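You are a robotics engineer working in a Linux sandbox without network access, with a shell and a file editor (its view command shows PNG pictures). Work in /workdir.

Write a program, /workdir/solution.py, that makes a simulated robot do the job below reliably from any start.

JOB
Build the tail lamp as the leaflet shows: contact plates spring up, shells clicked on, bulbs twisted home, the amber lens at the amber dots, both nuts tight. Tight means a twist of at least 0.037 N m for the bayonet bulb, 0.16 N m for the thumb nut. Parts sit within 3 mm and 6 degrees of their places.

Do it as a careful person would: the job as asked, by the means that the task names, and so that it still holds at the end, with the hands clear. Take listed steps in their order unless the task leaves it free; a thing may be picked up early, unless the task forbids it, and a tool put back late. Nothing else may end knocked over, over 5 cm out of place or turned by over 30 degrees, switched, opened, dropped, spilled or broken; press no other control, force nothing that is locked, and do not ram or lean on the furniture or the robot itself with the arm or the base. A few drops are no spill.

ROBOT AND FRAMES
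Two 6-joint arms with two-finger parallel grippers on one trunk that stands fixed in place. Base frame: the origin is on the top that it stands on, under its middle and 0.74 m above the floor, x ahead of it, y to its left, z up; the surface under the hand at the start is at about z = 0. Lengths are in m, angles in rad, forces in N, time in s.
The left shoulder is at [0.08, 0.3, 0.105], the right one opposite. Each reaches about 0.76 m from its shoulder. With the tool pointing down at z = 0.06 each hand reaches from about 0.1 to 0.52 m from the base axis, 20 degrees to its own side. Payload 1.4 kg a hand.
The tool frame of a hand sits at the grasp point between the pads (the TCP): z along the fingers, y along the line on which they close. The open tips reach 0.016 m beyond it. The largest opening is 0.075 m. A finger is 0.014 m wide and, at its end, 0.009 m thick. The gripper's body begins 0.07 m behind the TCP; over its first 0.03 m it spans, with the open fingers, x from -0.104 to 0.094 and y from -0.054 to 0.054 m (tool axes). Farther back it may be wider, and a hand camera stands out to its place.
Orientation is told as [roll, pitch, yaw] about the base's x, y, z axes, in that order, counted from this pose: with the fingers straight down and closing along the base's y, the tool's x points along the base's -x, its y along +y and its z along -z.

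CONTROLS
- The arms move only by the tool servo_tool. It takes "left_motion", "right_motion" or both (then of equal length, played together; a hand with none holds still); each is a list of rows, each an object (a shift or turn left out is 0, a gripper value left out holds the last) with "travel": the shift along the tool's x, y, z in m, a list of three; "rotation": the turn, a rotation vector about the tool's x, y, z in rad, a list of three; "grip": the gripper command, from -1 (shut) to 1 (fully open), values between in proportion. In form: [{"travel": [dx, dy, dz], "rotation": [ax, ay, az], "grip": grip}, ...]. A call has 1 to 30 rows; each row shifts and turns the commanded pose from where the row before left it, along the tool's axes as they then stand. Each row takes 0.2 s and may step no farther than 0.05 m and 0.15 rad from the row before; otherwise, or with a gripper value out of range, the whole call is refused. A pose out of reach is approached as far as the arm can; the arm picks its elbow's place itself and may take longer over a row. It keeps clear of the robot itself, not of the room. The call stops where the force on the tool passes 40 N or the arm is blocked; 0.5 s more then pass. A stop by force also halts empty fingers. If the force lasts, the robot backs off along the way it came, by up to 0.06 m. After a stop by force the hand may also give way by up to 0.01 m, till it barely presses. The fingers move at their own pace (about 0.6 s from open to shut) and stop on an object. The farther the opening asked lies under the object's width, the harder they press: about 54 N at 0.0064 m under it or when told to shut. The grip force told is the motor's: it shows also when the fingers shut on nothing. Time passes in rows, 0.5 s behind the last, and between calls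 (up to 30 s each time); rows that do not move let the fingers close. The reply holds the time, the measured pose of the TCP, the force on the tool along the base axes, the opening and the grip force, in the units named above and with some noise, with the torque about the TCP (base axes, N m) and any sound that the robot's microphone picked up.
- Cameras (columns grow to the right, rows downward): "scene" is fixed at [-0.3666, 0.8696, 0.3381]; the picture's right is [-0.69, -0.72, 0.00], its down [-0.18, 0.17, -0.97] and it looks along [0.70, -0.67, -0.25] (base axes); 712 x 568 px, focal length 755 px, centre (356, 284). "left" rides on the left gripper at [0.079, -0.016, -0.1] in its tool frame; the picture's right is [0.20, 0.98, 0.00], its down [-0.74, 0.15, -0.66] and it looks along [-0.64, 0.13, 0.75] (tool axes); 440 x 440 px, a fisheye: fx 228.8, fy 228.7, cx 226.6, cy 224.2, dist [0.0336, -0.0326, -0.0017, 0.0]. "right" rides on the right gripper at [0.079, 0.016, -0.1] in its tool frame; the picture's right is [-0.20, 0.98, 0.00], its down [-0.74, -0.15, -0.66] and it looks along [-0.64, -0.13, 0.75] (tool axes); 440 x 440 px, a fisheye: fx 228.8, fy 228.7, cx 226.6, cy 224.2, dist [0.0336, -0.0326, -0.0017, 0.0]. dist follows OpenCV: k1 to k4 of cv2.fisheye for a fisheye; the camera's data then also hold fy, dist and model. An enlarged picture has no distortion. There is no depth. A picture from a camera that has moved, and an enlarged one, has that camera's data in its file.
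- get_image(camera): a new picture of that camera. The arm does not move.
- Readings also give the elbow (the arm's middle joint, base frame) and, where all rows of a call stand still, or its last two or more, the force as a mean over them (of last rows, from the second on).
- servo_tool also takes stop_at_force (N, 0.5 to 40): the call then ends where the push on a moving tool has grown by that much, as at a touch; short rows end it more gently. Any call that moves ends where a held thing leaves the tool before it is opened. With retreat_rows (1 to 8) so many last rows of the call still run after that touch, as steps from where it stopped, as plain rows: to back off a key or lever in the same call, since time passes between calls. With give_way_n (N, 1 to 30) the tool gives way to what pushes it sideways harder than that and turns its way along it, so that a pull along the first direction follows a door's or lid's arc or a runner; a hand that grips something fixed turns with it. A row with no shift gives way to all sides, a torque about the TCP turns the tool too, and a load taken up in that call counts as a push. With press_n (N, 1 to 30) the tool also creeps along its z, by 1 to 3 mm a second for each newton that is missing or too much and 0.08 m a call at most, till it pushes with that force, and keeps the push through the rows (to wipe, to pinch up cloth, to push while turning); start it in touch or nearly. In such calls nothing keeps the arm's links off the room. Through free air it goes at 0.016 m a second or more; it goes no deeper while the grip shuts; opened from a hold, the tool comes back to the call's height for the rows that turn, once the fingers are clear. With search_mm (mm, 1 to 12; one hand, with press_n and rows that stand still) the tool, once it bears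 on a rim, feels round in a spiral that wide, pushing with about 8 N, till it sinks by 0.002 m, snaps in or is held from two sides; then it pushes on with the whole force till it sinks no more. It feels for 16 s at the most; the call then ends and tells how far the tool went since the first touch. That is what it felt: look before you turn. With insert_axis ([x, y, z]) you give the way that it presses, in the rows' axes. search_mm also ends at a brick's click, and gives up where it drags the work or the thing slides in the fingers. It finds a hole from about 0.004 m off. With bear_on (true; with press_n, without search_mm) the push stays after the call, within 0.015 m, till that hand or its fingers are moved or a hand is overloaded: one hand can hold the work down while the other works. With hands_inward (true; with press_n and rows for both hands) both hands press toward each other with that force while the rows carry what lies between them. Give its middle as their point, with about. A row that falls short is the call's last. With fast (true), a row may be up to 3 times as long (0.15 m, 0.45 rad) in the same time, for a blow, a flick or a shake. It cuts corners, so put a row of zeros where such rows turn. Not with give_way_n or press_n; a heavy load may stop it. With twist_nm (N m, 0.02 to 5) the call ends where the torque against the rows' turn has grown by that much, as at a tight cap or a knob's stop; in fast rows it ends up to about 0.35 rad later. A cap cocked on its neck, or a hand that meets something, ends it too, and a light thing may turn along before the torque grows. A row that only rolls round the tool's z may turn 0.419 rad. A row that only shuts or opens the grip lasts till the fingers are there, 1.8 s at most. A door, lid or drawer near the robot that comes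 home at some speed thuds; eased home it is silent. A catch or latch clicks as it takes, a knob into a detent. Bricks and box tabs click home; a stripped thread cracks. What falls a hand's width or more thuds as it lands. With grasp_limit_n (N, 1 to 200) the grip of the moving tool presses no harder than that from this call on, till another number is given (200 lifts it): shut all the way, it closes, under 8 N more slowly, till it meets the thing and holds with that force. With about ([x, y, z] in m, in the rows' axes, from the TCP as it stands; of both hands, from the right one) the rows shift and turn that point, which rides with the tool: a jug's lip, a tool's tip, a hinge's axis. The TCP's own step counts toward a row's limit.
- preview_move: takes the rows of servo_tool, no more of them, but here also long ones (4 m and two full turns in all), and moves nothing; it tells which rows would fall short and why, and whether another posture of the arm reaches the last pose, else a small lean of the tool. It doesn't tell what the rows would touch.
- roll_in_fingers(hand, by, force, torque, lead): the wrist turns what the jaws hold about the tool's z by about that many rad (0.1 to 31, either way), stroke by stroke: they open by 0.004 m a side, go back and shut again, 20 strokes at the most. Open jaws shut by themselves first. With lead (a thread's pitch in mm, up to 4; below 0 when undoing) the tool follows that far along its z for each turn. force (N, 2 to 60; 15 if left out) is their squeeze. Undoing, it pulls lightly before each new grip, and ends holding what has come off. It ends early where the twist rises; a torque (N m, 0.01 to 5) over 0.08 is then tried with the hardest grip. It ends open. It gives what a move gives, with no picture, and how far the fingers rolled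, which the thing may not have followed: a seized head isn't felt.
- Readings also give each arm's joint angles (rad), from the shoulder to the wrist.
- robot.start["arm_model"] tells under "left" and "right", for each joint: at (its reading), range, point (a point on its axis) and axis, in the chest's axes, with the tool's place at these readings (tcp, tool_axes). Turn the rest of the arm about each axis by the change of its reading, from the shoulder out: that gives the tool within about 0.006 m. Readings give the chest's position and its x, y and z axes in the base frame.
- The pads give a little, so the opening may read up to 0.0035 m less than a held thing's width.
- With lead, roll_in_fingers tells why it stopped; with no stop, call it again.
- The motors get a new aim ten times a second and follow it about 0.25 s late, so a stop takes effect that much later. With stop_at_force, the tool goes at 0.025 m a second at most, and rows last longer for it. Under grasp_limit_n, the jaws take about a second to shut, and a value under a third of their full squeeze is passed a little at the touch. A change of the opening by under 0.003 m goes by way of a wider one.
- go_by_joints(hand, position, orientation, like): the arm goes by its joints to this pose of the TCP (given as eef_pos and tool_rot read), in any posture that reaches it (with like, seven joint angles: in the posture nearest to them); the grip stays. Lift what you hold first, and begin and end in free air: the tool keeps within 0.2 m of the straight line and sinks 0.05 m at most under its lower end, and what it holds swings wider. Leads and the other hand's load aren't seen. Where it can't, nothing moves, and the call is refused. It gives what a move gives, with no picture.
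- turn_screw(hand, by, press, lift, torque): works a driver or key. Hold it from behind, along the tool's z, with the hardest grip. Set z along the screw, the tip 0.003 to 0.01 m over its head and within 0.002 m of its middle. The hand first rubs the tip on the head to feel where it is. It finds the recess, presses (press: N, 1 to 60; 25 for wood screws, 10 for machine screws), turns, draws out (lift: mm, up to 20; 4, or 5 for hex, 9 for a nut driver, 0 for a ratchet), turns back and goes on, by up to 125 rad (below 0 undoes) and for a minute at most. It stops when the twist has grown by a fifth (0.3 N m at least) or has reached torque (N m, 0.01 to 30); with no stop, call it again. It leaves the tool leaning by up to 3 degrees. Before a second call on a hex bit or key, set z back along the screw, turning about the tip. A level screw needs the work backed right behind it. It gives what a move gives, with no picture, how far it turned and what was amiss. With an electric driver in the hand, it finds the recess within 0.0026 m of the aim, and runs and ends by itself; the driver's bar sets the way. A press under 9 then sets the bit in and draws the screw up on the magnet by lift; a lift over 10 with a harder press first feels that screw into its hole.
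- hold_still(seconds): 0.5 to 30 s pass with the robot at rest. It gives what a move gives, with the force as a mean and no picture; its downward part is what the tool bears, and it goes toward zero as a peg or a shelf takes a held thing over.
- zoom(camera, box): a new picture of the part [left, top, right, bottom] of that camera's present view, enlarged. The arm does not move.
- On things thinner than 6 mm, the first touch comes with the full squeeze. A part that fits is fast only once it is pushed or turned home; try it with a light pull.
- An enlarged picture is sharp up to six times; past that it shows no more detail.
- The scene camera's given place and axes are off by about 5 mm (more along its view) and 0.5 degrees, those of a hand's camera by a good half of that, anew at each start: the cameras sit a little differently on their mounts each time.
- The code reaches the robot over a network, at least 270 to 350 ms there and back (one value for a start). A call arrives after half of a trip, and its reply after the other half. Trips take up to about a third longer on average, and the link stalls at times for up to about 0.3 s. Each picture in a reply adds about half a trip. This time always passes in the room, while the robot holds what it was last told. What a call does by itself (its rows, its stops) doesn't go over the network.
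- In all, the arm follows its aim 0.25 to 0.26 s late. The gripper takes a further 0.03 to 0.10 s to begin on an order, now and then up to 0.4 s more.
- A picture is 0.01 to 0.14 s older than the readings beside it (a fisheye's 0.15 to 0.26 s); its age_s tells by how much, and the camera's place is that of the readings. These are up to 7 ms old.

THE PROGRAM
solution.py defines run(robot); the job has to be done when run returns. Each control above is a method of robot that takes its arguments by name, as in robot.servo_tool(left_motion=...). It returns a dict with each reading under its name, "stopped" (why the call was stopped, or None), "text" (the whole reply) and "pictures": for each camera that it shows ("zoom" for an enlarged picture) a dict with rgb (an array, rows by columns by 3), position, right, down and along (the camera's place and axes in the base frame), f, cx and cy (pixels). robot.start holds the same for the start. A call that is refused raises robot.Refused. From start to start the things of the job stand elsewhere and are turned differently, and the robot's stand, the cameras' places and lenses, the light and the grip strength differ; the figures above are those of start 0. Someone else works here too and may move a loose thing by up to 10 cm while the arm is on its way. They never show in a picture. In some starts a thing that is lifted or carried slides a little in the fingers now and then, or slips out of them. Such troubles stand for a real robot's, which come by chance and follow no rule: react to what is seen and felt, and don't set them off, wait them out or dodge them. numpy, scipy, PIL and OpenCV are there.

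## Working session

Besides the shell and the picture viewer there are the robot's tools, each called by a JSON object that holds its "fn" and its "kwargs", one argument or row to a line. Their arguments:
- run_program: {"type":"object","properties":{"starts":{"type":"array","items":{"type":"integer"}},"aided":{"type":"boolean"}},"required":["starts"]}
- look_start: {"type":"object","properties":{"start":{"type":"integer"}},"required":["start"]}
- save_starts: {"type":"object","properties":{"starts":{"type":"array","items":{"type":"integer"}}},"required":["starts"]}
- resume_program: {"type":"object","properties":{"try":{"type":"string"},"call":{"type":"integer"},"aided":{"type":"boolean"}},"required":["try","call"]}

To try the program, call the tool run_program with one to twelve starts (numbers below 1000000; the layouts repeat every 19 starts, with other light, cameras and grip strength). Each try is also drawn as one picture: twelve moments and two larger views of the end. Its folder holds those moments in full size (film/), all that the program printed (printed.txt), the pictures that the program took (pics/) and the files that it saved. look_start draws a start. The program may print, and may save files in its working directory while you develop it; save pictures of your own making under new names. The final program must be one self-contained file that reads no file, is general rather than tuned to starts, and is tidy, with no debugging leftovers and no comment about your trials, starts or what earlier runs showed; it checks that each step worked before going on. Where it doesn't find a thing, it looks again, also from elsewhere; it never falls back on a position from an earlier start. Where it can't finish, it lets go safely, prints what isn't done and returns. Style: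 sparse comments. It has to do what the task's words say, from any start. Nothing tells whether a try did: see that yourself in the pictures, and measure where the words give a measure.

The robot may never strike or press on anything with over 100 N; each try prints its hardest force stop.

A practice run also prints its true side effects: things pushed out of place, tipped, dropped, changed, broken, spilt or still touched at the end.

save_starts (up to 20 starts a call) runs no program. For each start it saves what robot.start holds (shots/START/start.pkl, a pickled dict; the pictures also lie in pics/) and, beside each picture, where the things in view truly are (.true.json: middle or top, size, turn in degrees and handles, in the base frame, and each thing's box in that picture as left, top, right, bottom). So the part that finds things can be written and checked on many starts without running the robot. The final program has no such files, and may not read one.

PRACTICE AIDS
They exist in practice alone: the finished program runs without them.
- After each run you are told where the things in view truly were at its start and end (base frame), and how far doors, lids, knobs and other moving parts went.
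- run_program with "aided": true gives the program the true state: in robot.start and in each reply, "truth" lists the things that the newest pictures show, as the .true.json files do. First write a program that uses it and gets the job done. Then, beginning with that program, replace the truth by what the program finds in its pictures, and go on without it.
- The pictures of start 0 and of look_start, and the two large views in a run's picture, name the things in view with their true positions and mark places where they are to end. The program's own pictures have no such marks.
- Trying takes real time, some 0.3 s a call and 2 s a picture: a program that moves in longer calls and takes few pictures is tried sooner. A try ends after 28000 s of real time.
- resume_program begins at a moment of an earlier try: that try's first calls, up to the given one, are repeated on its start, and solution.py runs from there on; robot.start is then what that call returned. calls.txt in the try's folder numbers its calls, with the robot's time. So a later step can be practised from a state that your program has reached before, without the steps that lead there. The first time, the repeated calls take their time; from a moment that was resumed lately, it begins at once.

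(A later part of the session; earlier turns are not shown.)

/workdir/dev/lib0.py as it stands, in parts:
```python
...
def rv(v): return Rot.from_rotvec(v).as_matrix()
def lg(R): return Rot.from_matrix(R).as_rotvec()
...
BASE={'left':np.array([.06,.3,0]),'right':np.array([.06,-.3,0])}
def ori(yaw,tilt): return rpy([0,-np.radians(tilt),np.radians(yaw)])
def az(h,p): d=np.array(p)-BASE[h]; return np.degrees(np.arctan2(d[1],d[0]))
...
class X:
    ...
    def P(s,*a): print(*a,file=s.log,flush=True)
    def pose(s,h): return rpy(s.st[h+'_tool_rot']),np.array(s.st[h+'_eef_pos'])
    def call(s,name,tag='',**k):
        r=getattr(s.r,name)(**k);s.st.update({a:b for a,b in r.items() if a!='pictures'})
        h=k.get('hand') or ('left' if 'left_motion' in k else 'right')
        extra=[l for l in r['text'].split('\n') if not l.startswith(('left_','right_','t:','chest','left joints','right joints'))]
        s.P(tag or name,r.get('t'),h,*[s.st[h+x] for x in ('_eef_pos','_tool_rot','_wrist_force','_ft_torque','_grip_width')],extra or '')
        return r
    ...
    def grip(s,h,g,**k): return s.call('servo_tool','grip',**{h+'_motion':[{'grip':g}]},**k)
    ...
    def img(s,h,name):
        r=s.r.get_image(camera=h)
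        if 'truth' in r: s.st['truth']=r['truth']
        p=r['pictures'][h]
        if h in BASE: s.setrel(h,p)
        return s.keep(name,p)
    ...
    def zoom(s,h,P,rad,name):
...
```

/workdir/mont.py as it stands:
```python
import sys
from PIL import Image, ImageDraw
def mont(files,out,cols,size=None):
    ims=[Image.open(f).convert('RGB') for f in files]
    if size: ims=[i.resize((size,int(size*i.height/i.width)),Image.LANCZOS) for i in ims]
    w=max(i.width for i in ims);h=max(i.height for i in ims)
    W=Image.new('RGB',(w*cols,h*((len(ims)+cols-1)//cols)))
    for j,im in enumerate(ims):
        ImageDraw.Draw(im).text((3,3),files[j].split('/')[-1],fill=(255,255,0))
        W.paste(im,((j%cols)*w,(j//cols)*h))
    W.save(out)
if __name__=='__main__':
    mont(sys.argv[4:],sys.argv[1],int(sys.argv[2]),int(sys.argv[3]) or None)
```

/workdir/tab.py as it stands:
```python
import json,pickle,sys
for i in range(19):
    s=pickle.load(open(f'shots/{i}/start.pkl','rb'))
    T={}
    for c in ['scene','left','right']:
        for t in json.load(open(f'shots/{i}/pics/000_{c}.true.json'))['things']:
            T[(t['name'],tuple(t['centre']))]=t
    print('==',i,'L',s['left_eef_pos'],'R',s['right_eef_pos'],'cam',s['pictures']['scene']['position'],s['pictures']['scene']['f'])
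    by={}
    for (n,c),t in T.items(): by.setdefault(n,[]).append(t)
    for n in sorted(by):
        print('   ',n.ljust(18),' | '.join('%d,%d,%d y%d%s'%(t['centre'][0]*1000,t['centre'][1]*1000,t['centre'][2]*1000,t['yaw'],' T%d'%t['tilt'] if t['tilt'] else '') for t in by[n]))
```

View /tmp/a.png

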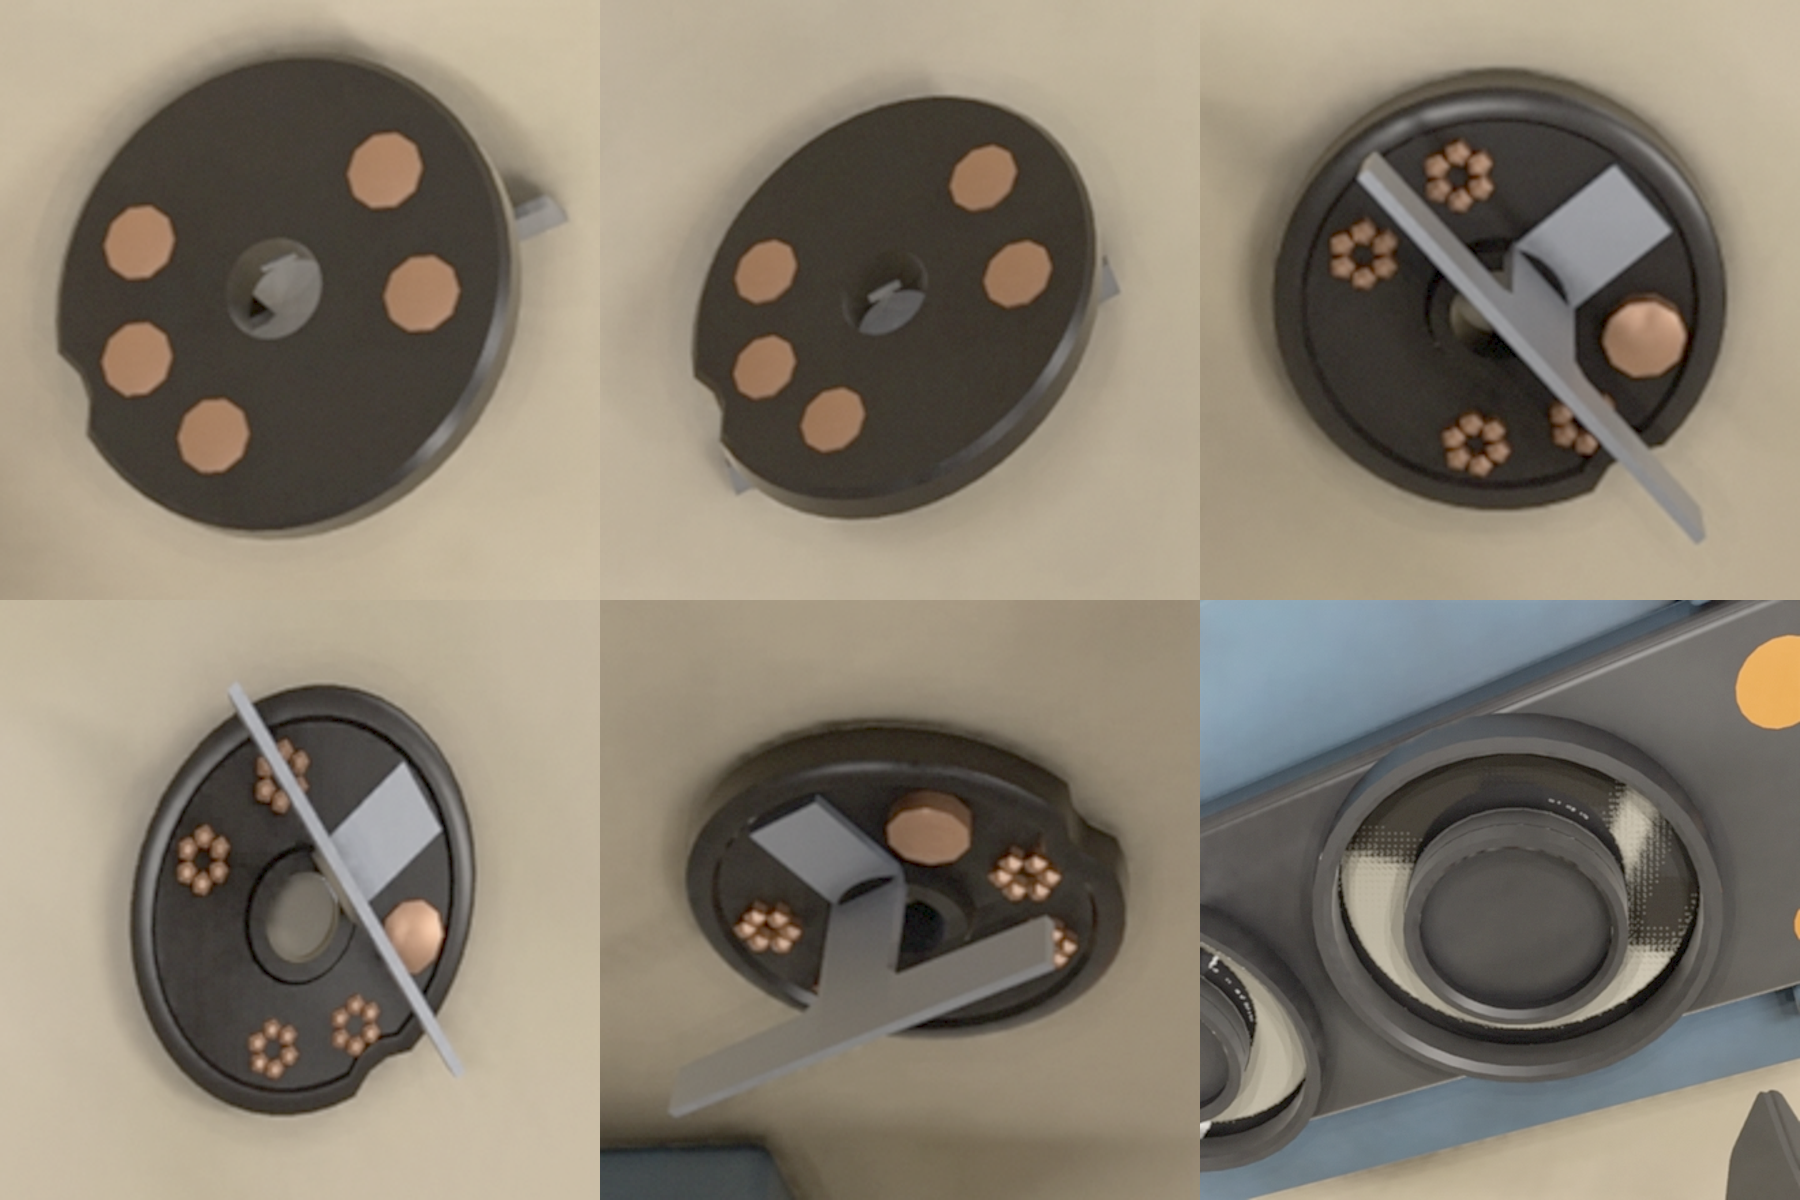

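```bash
cd /workdir; sed -n 9p runs/004_start8/log.txt | cut -c130-
cat > dev/e2.py <<'E'
import time
def run(robot):
    x=X(robot);t0=time.time();x.P('wall',t0)
    cmd={h:x.pose(h) for h in BASE}
    def go(h,R,p):
        Rm,pm=cmd[h];a=lg(Rm.T@R);d=np.array(p)-pm
        n=int(max(2,np.ceil(np.linalg.norm(d)/0.04),np.ceil(np.linalg.norm(a)/0.14)))
        rows=[{'travel':((Rm@rv(a*i/n)).T@d/n).tolist(),'rotation':(a/n).tolist()} for i in range(n)]
        pv=robot.preview_move(**{h+'_motion':rows})
        if 'fall short' in pv['text'] and 'would fall short' in pv['text']:
            x.P('skip',p,pv['text']);return False
        t=time.time()
        x.call('servo_tool','go',**{h+'_motion':rows})
        Rn,pn=x.pose(h);x.P('   err',np.round((pn-p)*1000,1),np.round(np.degrees(lg(Rn@R.T)),2),'move',np.round(d*1000),n,'wall %.2f'%(time.time()-t))
        cmd[h]=(R,np.array(p));return True
    Y=0.0 if robot.start['left_eef_pos'][2]>0.135 else -0.3
    rng=np.random.default_rng(1)
    for h in (['left','right'] if Y==0 else ['right']):
        sg=1 if h=='left' else -1
        for g in (1,0,-1):
            x.grip(h,g);t=time.time();x.img(h,f'fing_{h}_{g}_full');x.P('img wall',time.time()-t)
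            R,p=x.pose(h);t=time.time();x.zoom(h,p+R[:,2]*0.005,0.03+0.01*(g+1),f'fing_{h}_{g}');x.P('zoom wall',time.time()-t)
        x.grip(h,1)
        R,p=x.pose(h);x.zoom('scene',p+[0,0,0.07],0.14,'grip_'+h)
        for i in range(22 if Y==0 else 36):
            p=np.array([rng.uniform(.27,.40),Y+(sg*rng.uniform(-.03,.16) if Y==0 else rng.uniform(-.15,.15)),rng.uniform(.075,.13)])
            R=rv([0,0,np.radians(az(h,p))])@rv([np.radians(rng.uniform(-20,20)),0,0])@ori(0,rng.uniform(3,30))@rv([0,0,np.radians(rng.uniform(-70,70))])
            if go(h,R,p): x.img(h,f'jig_{h}_{i}')
        go(h,ori(0,10),[.35,.3*sg,.13])
    x.zoom('scene',np.array([.36,Y,.02]),0.19,'scene_jig')
    x.P('wall',time.time()-t0)
E
cat dev/lib0.py dev/e2.py > solution.py
```

```text
 approached as far as the arm can: row 2 (row 2: the arm would meet the robot's body; short by 0.029 m and 0.0 rad)"]
```

{"fn": "run_program", "kwargs": {
  "starts": [8,13]
}}

```text
start 8: the program ran to its end; ended at 170 s after 159 calls; force stops 0; side effects: none; picture: runs/005_start8/film.png
truly, at the start (base frame, m): bulb contact plate middle [0.253, 0.395, 0.008], turned 66.0 degrees; bulb contact plate middle [0.193, 0.299, 0.007], turned -34.0 degrees; bulb contact plate middle [0.28, 0.182, 0.007], turned 26.0 degrees; amber lens middle [0.437, 0.219, 0.031], turned 136.0 degrees; red lens middle [0.465, 0.417, 0.031], turned -100.0 degrees; white lens middle [0.44, 0.339, 0.031], turned 105.0 degrees; bezel middle [0.486, -0.251, 0.017], turned -88.0 degrees; socket shell middle [0.353, 0.353, 0.017], turned 82.0 degrees; bayonet bulb middle [0.223, -0.144, 0.019], turned -94.0 degrees; socket shell middle [0.216, 0.147, 0.017], turned 60.0 degrees; bayonet bulb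 middle [0.339, -0.217, 0.019], turned 16.0 degrees; socket shell middle [0.34, 0.252, 0.017], turned 49.0 degrees; bayonet bulb middle [0.222, -0.447, 0.019], turned -34.0 degrees; thumb nut middle [0.383, -0.331, 0.008], turned -19.0 degrees; thumb nut middle [0.378, -0.265, 0.008], turned -159.0 degrees; bezel rest middle [0.486, -0.251, 0.007], turned -88.0 degrees
truly, at the end (base frame, m): bulb contact plate middle [0.253, 0.395, 0.008], turned 66.0 degrees; bulb contact plate middle [0.193, 0.299, 0.007], turned -34.0 degrees; bulb contact plate middle [0.28, 0.182, 0.007], turned 26.0 degrees; amber lens middle [0.437, 0.219, 0.031], turned 136.0 degrees; white lens middle [0.44, 0.339, 0.031], turned 105.0 degrees; bezel middle [0.486, -0.251, 0.017], turned -88.0 degrees; socket shell middle [0.353, 0.353, 0.017], turned 82.0 degrees; bayonet bulb middle [0.223, -0.144, 0.019], turned -94.0 degrees; socket shell middle [0.216, 0.147, 0.017], turned 60.0 degrees; bayonet bulb middle [0.339, -0.217, 0.019], turned 16.0 degrees; socket shell middle [0.34, 0.252, 0.017], turned 49.0 degrees; bayonet bulb middle [0.222, -0.447, 0.019], turned -34.0 degrees; thumb nut middle [0.383, -0.331, 0.008], turned -19.0 degrees; thumb nut middle [0.378, -0.265, 0.008], turned -159.0 degrees; bulb block middle [0.26, -0.275, 0.009], turned -90.0 degrees; plate board middle [0.262, 0.292, 0.009], turned -100.0 degrees

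start 13: the program ran to its end; ended at 131 s after 122 calls; force stops 0; side effects: none; picture: runs/005_start13/film.png
truly, at the start (base frame, m): bulb contact plate middle [0.167, 0.046, 0.007], turned 2.0 degrees; bulb contact plate middle [0.186, 0.003, 0.007], turned -86.0 degrees; bulb contact plate middle [0.195, -0.076, 0.007], turned 170.0 degrees; amber lens middle [0.458, -0.097, 0.031], turned -1.0 degrees; red lens middle [0.446, 0.08, 0.031], turned 173.0 degrees; white lens middle [0.55, 0.007, 0.031], turned 58.0 degrees; bezel middle [0.431, -0.652, 0.017], turned -89.0 degrees; socket shell middle [0.408, -0.018, 0.017], turned 12.0 degrees; bayonet bulb middle [0.277, -0.527, 0.019], turned 169.0 degrees; socket shell middle [0.215, -0.176, 0.017], turned 66.0 degrees; bayonet bulb middle [0.172, -0.442, 0.024], turned 114.0 degrees; socket shell middle [0.215, -0.281, 0.017], turned 0.0 degrees; bayonet bulb middle [0.211, -0.663, 0.019], turned -58.0 degrees; thumb nut middle [0.33, -0.512, 0.008], turned -160.0 degrees; thumb nut middle [0.283, -0.631, 0.008], turned -77.0 degrees; tail lamp back middle [0.36, -0.3, 0.022], turned -90.0 degrees
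truly, at the end (base frame, m): bulb contact plate middle [0.167, 0.046, 0.007], turned 2.0 degrees; bulb contact plate middle [0.186, 0.003, 0.007], turned -86.0 degrees; bulb contact plate middle [0.195, -0.076, 0.007], turned 170.0 degrees; amber lens middle [0.458, -0.097, 0.031], turned -1.0 degrees; red lens middle [0.446, 0.08, 0.031], turned 173.0 degrees; white lens middle [0.55, 0.007, 0.031], turned 58.0 degrees; bezel middle [0.431, -0.652, 0.017], turned -89.0 degrees; socket shell middle [0.408, -0.018, 0.017], turned 12.0 degrees; bayonet bulb middle [0.277, -0.527, 0.019], turned 169.0 degrees; socket shell middle [0.215, -0.176, 0.017], turned 66.0 degrees; bayonet bulb middle [0.172, -0.442, 0.024], turned 114.0 degrees; socket shell middle [0.215, -0.281, 0.017], turned 0.0 degrees; bayonet bulb middle [0.211, -0.663, 0.019], turned -58.0 degrees; thumb nut middle [0.33, -0.512, 0.008], turned -160.0 degrees; thumb nut middle [0.283, -0.631, 0.008], turned -77.0 degrees; tail lamp back middle [0.36, -0.3, 0.022], turned -90.0 degrees
```

```bash
cd /workdir; ls runs; for d in runs/00[56]*; do grep wall $d/log.txt | grep -v err| sed -n '1,3p;$p'; done; grep "err\|skip" runs/005*/log.txt | cut -c1-200 | head -30
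```

```text
002_start4
003_start8
004_start8
005_start13
005_start8
wall 1797849962.8822036
img wall 2.213543176651001
zoom wall 2.3990824222564697
wall 181.40665793418884
wall 1797849961.0220075
img wall 2.2448041439056396
zoom wall 2.524219274520874
wall 246.51329278945923
runs/005_start13/log.txt:   err [-1.7 -3.1 -0.6] [-1.26  0.89 -1.04] move [-63. 131. -48.] 6 wall 1.80
runs/005_start13/log.txt:   err [-2.5  2.7 -1.1] [1.08 1.18 1.54] move [  41. -162.   22.] 8 wall 2.08
runs/005_start13/log.txt:   err [ 1.9 -1.   0.5] [-0.49 -1.15 -1.23] move [-65. 114. -14.] 6 wall 1.65
runs/005_start13/log.txt:   err [-0.2  0.8 -0.4] [ 0.08 -0.08  1.52] move [ -16. -158.   25.] 15 wall 3.20
runs/005_start13/log.txt:   err [ 3.5  0.1 -0.6] [ 0.43 -1.25 -0.85] move [ 99. 139. -12.] 5 wall 1.97
runs/005_start13/log.txt:   err [-1.5 -0.5 -1.4] [-0.87  1.35 -1.23] move [ -58. -183.    5.] 5 wall 1.55
runs/005_start13/log.txt:   err [ 4.7  1.4 -1.4] [ 1.06 -0.4   0.86] move [-62. 124.  -9.] 6 wall 1.56
runs/005_start13/log.txt:   err [ 6.4 -3.5 -1.8] [-1.15 -0.52 -1.23] move [ 72. -81.  21.] 3 wall 1.28
runs/005_start13/log.txt:   err [ 2.9 -1.9 -1. ] [-0.62 -0.93 -0.33] move [-58. 168.  -9.] 5 wall 1.48
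runs/005_start13/log.txt:   err [-2.9  4.4 -0.2] [ 0.43  1.39 -1.63] move [   6. -221.    9.] 6 wall 1.49
runs/005_start13/log.txt:   err [ 0.3  4.3 -0. ] [ 1.47 -0.45 -1.12] move [ 11. -22. -12.] 4 wall 1.26
runs/005_start13/log.txt:   err [ 5.  -2.4 -1.4] [-1.03 -1.26  0.63] move [ -8. 190.   9.] 5 wall 1.41
runs/005_start13/log.txt:   err [-2.4  2.2 -0.8] [0.61 0.94 2.13] move [ 88. -65. -12.] 10 wall 2.09
runs/005_start13/log.txt:   err [ 1.3 -1.5  0.3] [ 0.54 -0.9  -1.7 ] move [ -9. 139.   4.] 15 wall 2.72
runs/005_start13/log.txt:   err [ 2.4  1.9 -0.4] [-0.06 -0.82  1.23] move [   1. -247.    9.] 8 wall 1.89
runs/005_start13/log.txt:   err [-1.1  3.4 -1.1] [0.97 1.11 1.94] move [-18.  35. -24.] 2 wall 1.03
runs/005_start13/log.txt:   err [-0.4 -5.4 -0.5] [-1.22  0.99 -1.32] move [-76. 136.  -1.] 6 wall 1.61
runs/005_start13/log.txt:   err [-1.1  2.8 -0.8] [ 1.88 -0.54 -1.27] move [99. -0. 24.] 5 wall 1.56
runs/005_start13/log.txt:   err [2.  0.9 0.1] [ 0.02 -0.23  1.62] move [  17. -117.  -30.] 13 wall 1.90
runs/005_start13/log.txt:   err [-2.3 -0.8 -0.5] [-0.13  0.89 -2.37] move [-39. -34.   7.] 5 wall 1.46
runs/005_start13/log.txt:   err [ 3.   2.9 -0.3] [ 1.16 -0.47 -0.9 ] move [-14. 213.  19.] 7 wall 1.59
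runs/005_start13/log.txt:   err [-1.3 -0.4  0.6] [-0.13  0.36  1.03] move [ -62. -191.  -24.] 9 wall 1.46
runs/005_start13/log.txt:   err [-2.  -4.6 -0.9] [-1.56  0.54  1.27] move [112. 171.  28.] 6 wall 1.29
runs/005_start13/log.txt:   err [-2.2  1.5 -0.5] [ 0.67  0.98 -1.04] move [-37. -82. -39.] 13 wall 2.86
runs/005_start13/log.txt:   err [-2.1 -3.6 -0.9] [-1.15  0.98 -0.92] move [-24.  85.  12.] 3 wall 1.47
runs/005_start13/log.txt:   err [ 1.  -3.  -0.2] [-1.09 -0.84  1.61] move [  60. -115.    0.] 13 wall 2.00
runs/005_start13/log.txt:   err [-2.2 -0.8 -3.6] [-0.44  0.94  1.29] move [-101.   -3.   -3.] 5 wall 1.46
runs/005_start13/log.txt:   err [2.4 2.6 1.1] [ 1.02 -0.32  0.82] move [57. 90. 16.] 5 wall 1.66
runs/005_start13/log.txt:   err [ 1.1  0.5 -0. ] [ 0.2   0.51 -1.05] move [-55.  88.  13.] 13 wall 2.30
runs/005_start13/log.txt:   err [-3.5 -1.  -1.6] [-0.74  1.64 -1.27] move [  23. -145.  -41.] 4 wall 1.13
```

```bash
cd /workdir/runs/005_start8; python3 ../../mont.py /tmp/a.png 4 480 fing_left_1.png fing_left_0.png fing_left_-1.png fing_left_-1_full.png fing_right_1.png fing_right_-1.png grip_left.png grip_right.png; python3 -c "
from PIL import Image
Image.open('scene_jig.png').resize((1424,1136),Image.BICUBIC).save('/tmp/b.png')"
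```

```text
(no output)
```

View /tmp/a.png

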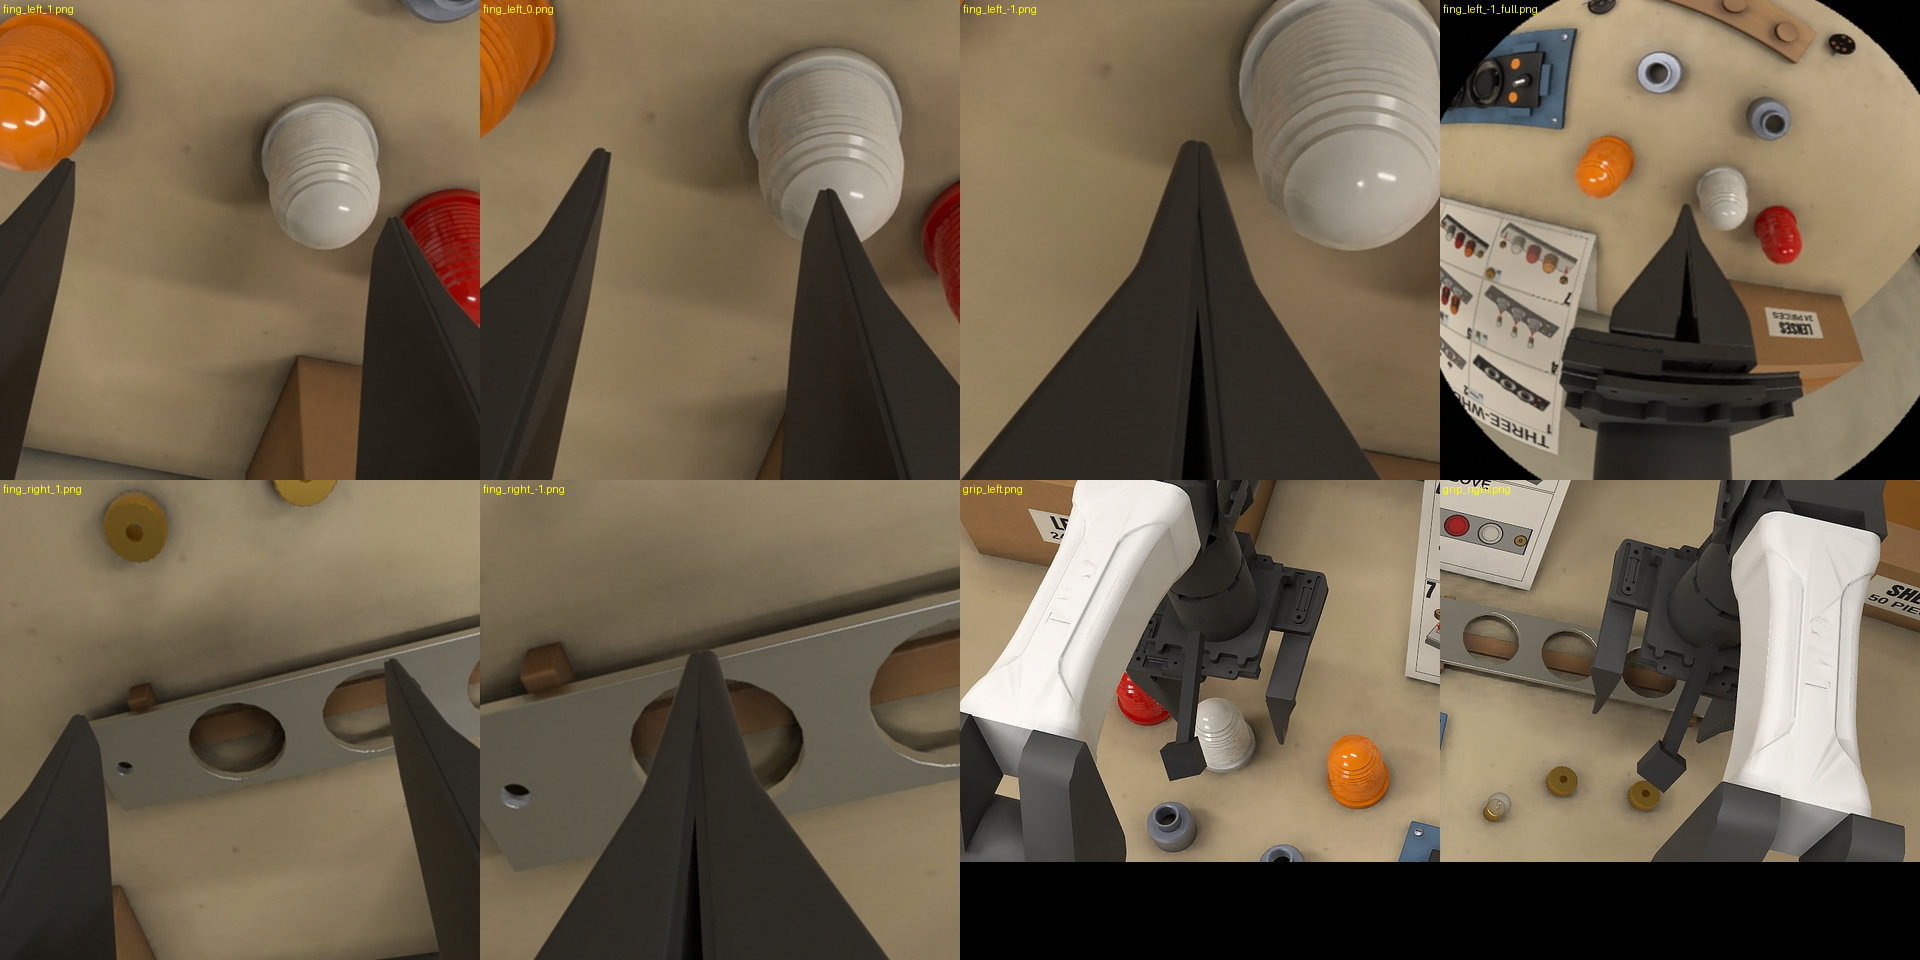

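View /tmp/b.png

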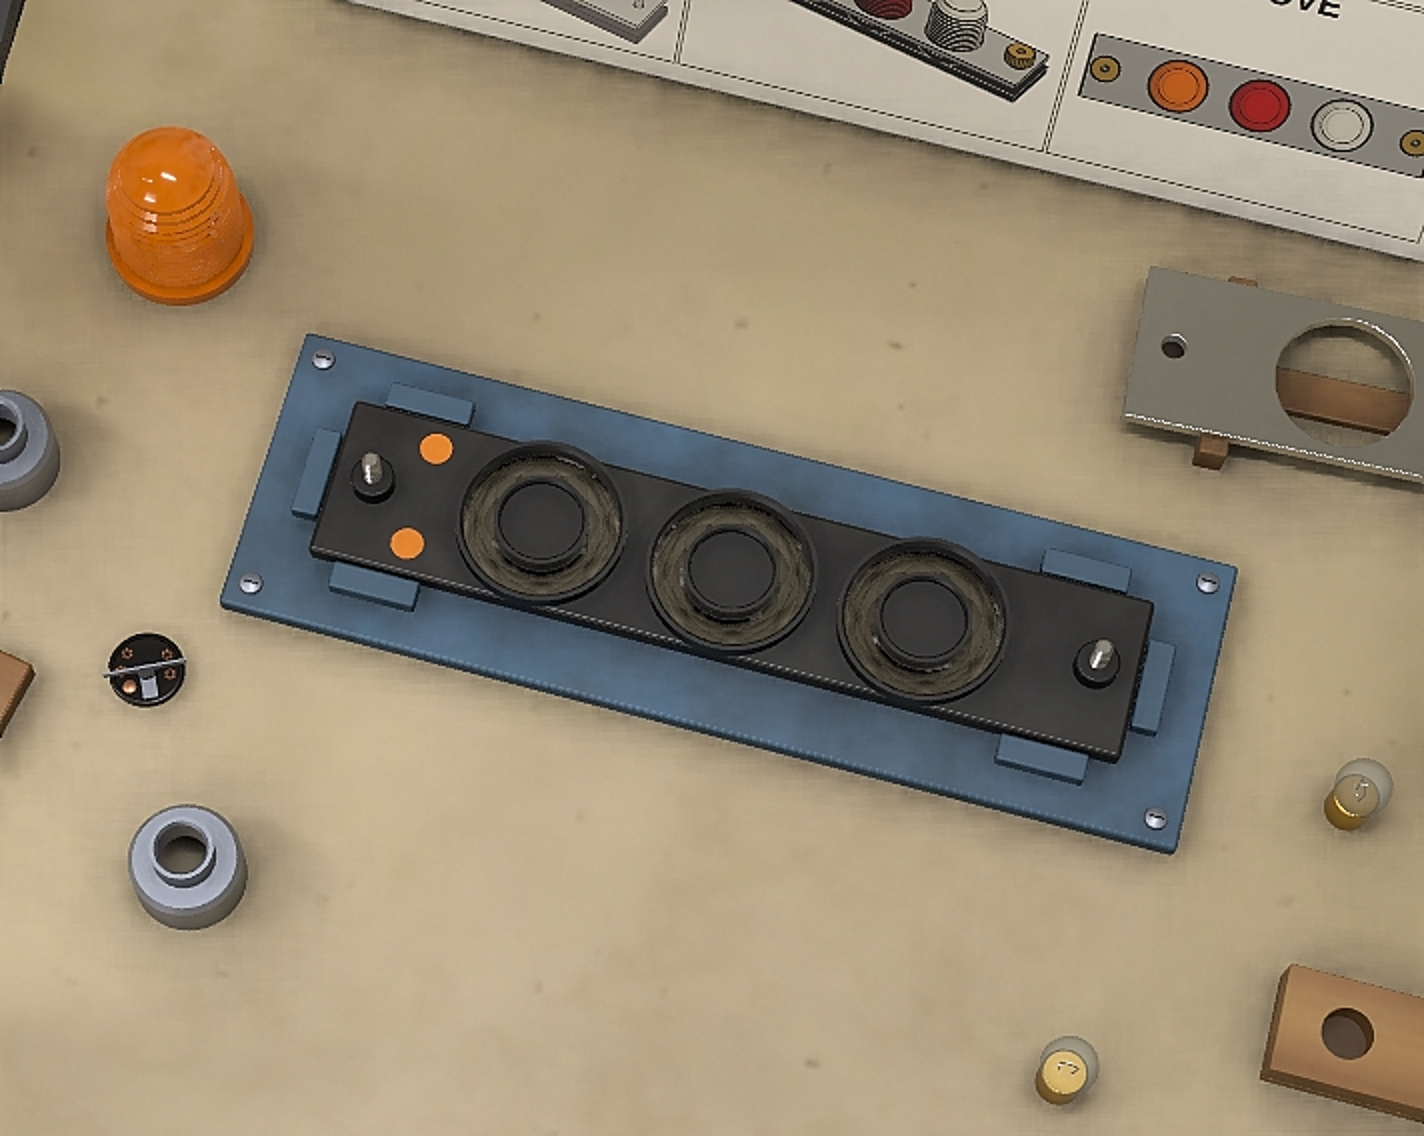

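```bash
cd /workdir/dev; cat > m1.py <<'E'
from lib0 import *
M=pickle.load(open('../runs/005_start8/meta.pkl','rb'));p=M['scene_jig']
def bp(u,v,z):
    u=(u+.5)/2-.5;v=(v+.5)/2-.5
    d=p['along']+p['right']*(u-p['cx'])/p['f']+p['down']*(v-p['cy'])/p['f']
    return (p['position']+d*(z/1000-p['position'][2])/d[2])[:2]*1000
S=np.array([bp(*a,9) for a in [(323,359),(1207,582),(1155,818),(251,582)]]);c=S.mean(0)
e=(S[0]-S[1])+(S[3]-S[2]);e/=np.linalg.norm(e);R=np.array([[e[1],-e[0]],e]);print(c,e)
for n,a in dict(screw=[(323,359,9),(1207,582,9),(1155,818,9),(251,582,9)],plate=[(309,334,8),(1238,567,8),(1176,849,8),(220,602,8)],back=[(356,402,16),(1153,601,16),(1118,755,16),(310,548,16)],dots=[(436,449,16),(407,543,16)],cups=[(542,519,22),(731,567,22),(925,616,22)],ring=[(460,515,22),(627,530,22)],cup=[(497,515,22),(587,525,22)],studtop=[(371,459,37),(1104,648,37)],boss=[(372,478,22),(1098,662,22)],
  blocks=[(392,383,14),(474,403,14),(469,421,14),(387,402,14),(314,429,14),(341,433,14),(315,516,14),(292,511,14)],bez=[(1151,267,19),(1126,416,19),(1175,346,19),(1276,378,19),(1413,388,19)]).items():
    print(n,[tuple(np.round(R@(bp(*x)-c),1).tolist()) for x in a])
E
python3 m1.py
```

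```text
[361.27174472  -4.46756401] [0.00887009 0.99996066]
screw [(42.8, 155.7), (43.1, -155.5), (-43.1, -155.6), (-42.8, 155.5)]
plate [(51.1, 163.3), (51.7, -164.7), (-51.4, -164.6), (-52.1, 163.6)]
back [(27.4, 138.9), (28.6, -138.7), (-27.5, -138.7), (-28.2, 138.6)]
dots [(17.9, 107.7), (-17.8, 107.7)]
cups [(0.4, 65.5), (0.5, 0.1), (0.8, -66.3)]
ring [(-5.6, 92.5), (4.1, 37.0)]
cup [(-2.2, 80.5), (2.3, 50.4)]
studtop [(0.1, 124.6), (-0.4, -124.8)]
boss [(-0.5, 124.8), (0.2, -125.1)]
blocks [(38.3, 129.3), (38.6, 100.2), (31.7, 100.0), (31.0, 129.0), (14.7, 150.2), (15.7, 140.9), (-15.9, 140.7), (-16.2, 148.7)]
bez [(148.4, -112.5), (91.0, -115.8), (121.1, -126.6), (118.5, -162.3), (127.3, -208.1)]
```

```bash
cd /workdir/dev; cat > geo0.py <<'E'
from lib0 import *
from scipy.optimize import least_squares
class View:
    def __init__(s,pic,rgb):
        s.rgb=rgb;s.im=rgb.astype(np.float32);s.R=Rot.from_matrix(np.c_[pic['right'],pic['down'],pic['along']]).as_matrix();s.p=np.array(pic['position'],float)
        s.f=np.array([pic['f'],pic.get('fy',pic['f'])]);s.c=np.array([pic['cx'],pic['cy']]);s.k=pic.get('dist');s.st=pic.get('st')
    def pix(s,C):
        if s.k is None: return C[...,:2]/np.maximum(C[...,2:],1e-3)*s.f+s.c
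        r=np.hypot(C[...,0],C[...,1])+1e-12;t=np.arctan2(r,C[...,2]);k=s.k;t2=t*t
        d=t*(1+t2*(k[0]+t2*(k[1]+t2*(k[2]+t2*k[3]))))/r
        return C[...,:2]*d[...,None]*s.f+s.c
    def proj(s,P,R=None,p=None):
        R=s.R if R is None else R;p=s.p if p is None else p
        return s.pix((P-p)@R)
    def ray(s,uv):
        x=(np.asarray(uv,float)-s.c)/s.f
        if s.k is None: d=np.concatenate([x,np.ones_like(x[...,:1])],-1)
        else:
            r=np.linalg.norm(x,axis=-1,keepdims=True)+1e-12;t=r.copy();k=s.k
            for _ in range(12): t2=t*t;t=r/(1+t2*(k[0]+t2*(k[1]+t2*(k[2]+t2*k[3]))))
            d=np.concatenate([x/r*np.sin(t),np.cos(t)],-1)
        return (d/np.linalg.norm(d,axis=-1,keepdims=True))@s.R.T
def load(run,name):
    M=pickle.load(open(f'/workdir/runs/{run}/meta.pkl','rb'))
    return View(M[name],np.array(Image.open(f'/workdir/runs/{run}/{name}.png').convert('RGB')))
def samp(im,uv): return cv2.remap(im,uv[...,0].astype(np.float32),uv[...,1].astype(np.float32),cv2.INTER_LINEAR,borderValue=0)
def seg(a,b,n):
    a,b=np.array(a,float),np.array(b,float);t=(np.arange(n)[:,None]+.5)/n
    return a+(b-a)*t,np.tile((b-a)/np.linalg.norm(b-a),(n,1))
def circ(c,r,n):
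    t=np.arange(n)*2*np.pi/n;e=np.c_[np.cos(t),np.sin(t),0*t]
    return np.array(c)+r*e,np.c_[-np.sin(t),np.cos(t),0*t]
G=dict(pa=52,pb=165,pz=8,ba=29,bb=140,bz=16,bz0=8,dx=18,dy=108,dr=5.5,dz=16,sx=43,sy=156,sr=4,sz=8.5,rr=30,rz=22,cr=15,cz=22,pitch=66)
BLUE=np.array([-1,0,1.])/2**.5;ANY=np.zeros(3)
def jig(g,eye):
    # counter-clockwise outlines, w = colour of the inside minus outside
    out=[]
    def add(pt,w,tag): out.append((pt[0],pt[1],np.tile(w,(len(pt[0]),1)),np.full(len(pt[0]),tag)))
    def rect(a,b,ztop,zbot,w,tag,skip):
        C=[(a,-b),(a,b),(-a,b),(-a,-b)]
        for i in range(4):
            p,q=C[i],C[(i+1)%4];near=[eye[0]>a,eye[1]>b,eye[0]<-a,eye[1]<-b][i];z=zbot if near else ztop
            n=60 if i%2==0 else 20
            P,T=seg((*p,z),(*q,z),n);k=skip(i,near)
            add((P[k],T[k]),w,tag+near)
    rect(g['pa'],g['pb'],g['pz'],0,BLUE,0,lambda i,near:slice(1,-1))
    rect(g['ba'],g['bb'],g['bz'],g['bz0'],-BLUE*0.5-np.ones(3)*.5,2,lambda i,near:(np.r_[11:49] if near else np.r_[1:8,22:24,36:38,52:59]) if i%2==0 else (np.r_[1:3,17:19] if near else np.r_[1:19]))
    for sx in(-1,1):
        add(circ((sx*g['dx'],g['dy'],g['dz']),g['dr'],16),np.array([.85,.5,0]),4)
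    for sx in(-1,1):
        for sy in (-1,1): add(circ((sx*g['sx'],sy*g['sy'],g['sz']),g['sr'],10),ANY,5)
    return [np.concatenate(x) for x in zip(*out)]
def search(v,im,P,T,W,R,p,L):
    u=v.proj(P,R,p);t=v.proj(P+T*1e-4,R,p)-u;t/=np.linalg.norm(t,axis=1,keepdims=True)+1e-12
    n=np.c_[-t[:,1],t[:,0]]
    s=np.arange(-L-1,L+1.01,.5)
    pr=sum(samp(im,u[:,None]+n[:,None]*s[None,:,None]+t[:,None]*k) for k in(-1,0,1))/3
    d=pr[:,:-2]-pr[:,2:];s=s[1:-1]
    r=np.where(np.abs(W).sum(1)[:,None]>0,(d*W[:,None]).sum(2),np.linalg.norm(d,axis=2))
    j=np.argmax(r[:,1:-1]*np.exp(-.5*(s[1:-1]/L)**2),1)+1;i=np.arange(len(j))
    a,b,c=r[i,j-1],r[i,j],r[i,j+1];off=s[j]+.25*(a-c)/np.minimum(a-2*b+c,-1e-6)
    H,Wd=v.rgb.shape[:2]
    ok=(b>4)&(b>=a)&(b>=c)&(u[:,0]>3)&(u[:,1]>3)&(u[:,0]<Wd-4)&(u[:,1]<H-4)&(((P-p)@R)[:,2]>0.02)
    return u+n*off[:,None],n,ok,b
def fingermask(v,h,P,Rt,pt):
    # rough: anything below the finger tips' line in the picture, away from the gap
    return np.ones(len(P),bool)
def fitjig(v,O,g=G,R=None,p=None,coarse=True):
    R=v.R.copy() if R is None else R;p=v.p.copy() if p is None else p
    im=cv2.GaussianBlur(v.im,(0,0),.6)
    if coarse:
        P,T,W,tag=jig(g,(p-O)*1000);P=P/1000+O;N=np.c_[T[:,1],-T[:,0],0*T[:,0]]
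        b=cv2.GaussianBlur(v.im,(0,0),2);b=np.clip(np.log((b[...,2]+8)/(b[...,0]+8)),0,.3).astype(np.float32)
        k=tag<4;sg=np.where(tag[k]<2,1,-1);best=[]
        for a in np.arange(-8,8.1,1):
            for c in np.arange(-8,8.1,1):
              for e in (-4,0,4):
                Rr=R@rv(np.radians([a,c,e]))
                d=samp(b,v.proj(P[k]-N[k]*.005,Rr,p)[None])-samp(b,v.proj(P[k]+N[k]*.005,Rr,p)[None])
                best.append(((d[0]*sg).sum(),a,c,e))
        R=R@rv(np.radians(max(best)[1:]))
    for L in (8,6,4,3,2,2):
        P,T,W,tag=jig(g,(p-O)*1000);P=P/1000+O
        q,n,ok,b=search(v,im,P,T,W,R,p,L)
        f=lambda x:((v.proj(P[ok],R@rv(x[:3]),p+x[3:])-q[ok])*n[ok]).sum(1)
        r=least_squares(lambda x:np.r_[f(x),x*3],np.zeros(6),loss='cauchy',f_scale=L/6,x_scale=[.01]*3+[.002]*3)
        R=R@rv(r.x[:3]);p=p+r.x[3:]
    res=r.fun[:-6];good=np.abs(res)<.7
    return R,p,good.sum(),np.sqrt(np.mean(res[good]**2))
def draw(v,Ps,R=None,p=None,k=2,gamma=.7):
    im=cv2.resize((255*(v.im/255)**gamma).astype('uint8'),None,fx=k,fy=k,interpolation=cv2.INTER_CUBIC)
    for u in v.proj(Ps,R,p):
        if np.abs(u).max()<3000: cv2.circle(im,tuple(np.round(((u+.5)*k-.5)*16).astype(int).tolist()),12,(255,0,255),-1,cv2.LINE_AA,4)
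    return im
def tile(ims,cols,out='/tmp/a.png'):
    h=max(i.shape[0] for i in ims);w=max(i.shape[1] for i in ims);W=np.zeros((h*((len(ims)+cols-1)//cols),w*cols,3),'uint8')
    for j,i in enumerate(ims): W[j//cols*h:j//cols*h+i.shape[0],j%cols*w:j%cols*w+i.shape[1]]=i
    Image.fromarray(W).save(out)
E
cat > m2.py <<'E'
from geo0 import *
res={};ims=[]
for run,Y in (('005_start8',0),('005_start13',-.3)):
    M=pickle.load(open(f'../runs/{run}/meta.pkl','rb'));O=np.array([.36,Y,0])
    for n in M:
        if not n.startswith('jig'):continue
        v=load(run,n);R,p,k,e=fitjig(v,O);res[run,n]=(R,p,k,e,O)
        print(run[4:],n,k,'%.2f'%e,np.round((p-v.p)*1000,1),np.round(np.degrees(lg(R@v.R.T)),1))
        if len(res)%12==1: ims.append(draw(v,jig(G,(p-O)*1000)[0]/1000+O,R,p,k=1.5))
pickle.dump(res,open('fits.pkl','wb'));tile(ims,3)
E
python3 m2.py | awk 'NR%3==1'
```

```text
start8 jig_left_0 162 0.20 [-2.1 -0.7 -2.7] [-2.2 -1.4  2.5]
start8 jig_left_3 182 0.21 [-12.    0.4  -3.5] [-0.8 -0.3  3.1]
start8 jig_left_6 149 0.11 [-10.1 -15.1  -2.4] [-0.7 -0.6  2.3]
start8 jig_left_9 217 0.27 [-6.3 -2.  -3.7] [-1.3 -0.2  1.8]
start8 jig_left_12 140 0.25 [-7.1 -1.6  2.5] [-0.7  0.7  2.8]
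start8 jig_left_15 213 0.24 [-5.  -3.6 -1.3] [-0.1 -0.4  2.9]
start8 jig_left_18 139 0.19 [-4.3 -2.2  1.6] [-0.5  0.5  3.3]
start8 jig_left_21 207 0.22 [-8.5 -3.7 -4.2] [-0.7 -0.7  3. ]
start8 jig_right_2 138 0.27 [-0.9  5.2  5.8] [ 0.4  2.4 -0.4]
start8 jig_right_5 171 0.26 [-7.1  5.3 -3.2] [-0.4 -2.2 -1.3]
start8 jig_right_8 194 0.22 [-7.  -1.4  2.7] [-0.9 -1.1 -1.4]
start8 jig_right_11 198 0.25 [-10.7  -2.   -4. ] [-0.4 -1.1 -0.6]
start8 jig_right_14 207 0.22 [-8.4  1.4 -4.1] [-0.4 -2.  -1. ]
start8 jig_right_17 124 0.30 [-13.1   4.5   1.4] [-1.3 -1.  -1.9]
start8 jig_right_20 216 0.24 [-9.7 -5.1  0.8] [-0.4 -1.6 -1.3]
start13 jig_right_1 162 0.25 [-9.6 -5.8  2.2] [1.  1.5 2.8]
start13 jig_right_4 176 0.20 [-8.1 -0.6  5.3] [0.8 1.1 2.1]
start13 jig_right_7 164 0.18 [-11.    1.7   1.9] [ 1.4 -0.2  2.2]
start13 jig_right_10 165 0.19 [-6.6 -3.1 -5.6] [ 2.4 -0.5  2.3]
start13 jig_right_13 131 0.23 [  2.6 -10.9   3.2] [-0.8  1.6  1.9]
start13 jig_right_16 208 0.29 [ -5.2 -11.1  -1. ] [0.8 0.8 2.2]
start13 jig_right_19 143 0.18 [-8.7 -0.1  2.6] [1.8 0.8 1.9]
start13 jig_right_22 204 0.18 [-9.5 -4.3  2.9] [0.5 0.6 2.5]
start13 jig_right_25 204 0.26 [-7.5 -3.2  5.3] [ 1.8 -0.3  2.4]
start13 jig_right_28 177 0.26 [ -0.1 -12.8   2.7] [-1.   1.4  2. ]
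start13 jig_right_31 139 0.16 [-13.4  -0.9  -0.6] [ 1.3 -0.3  3. ]
start13 jig_right_34 176 0.23 [ -0.2 -10.8   3.2] [-0.1  1.8  1.9]
```

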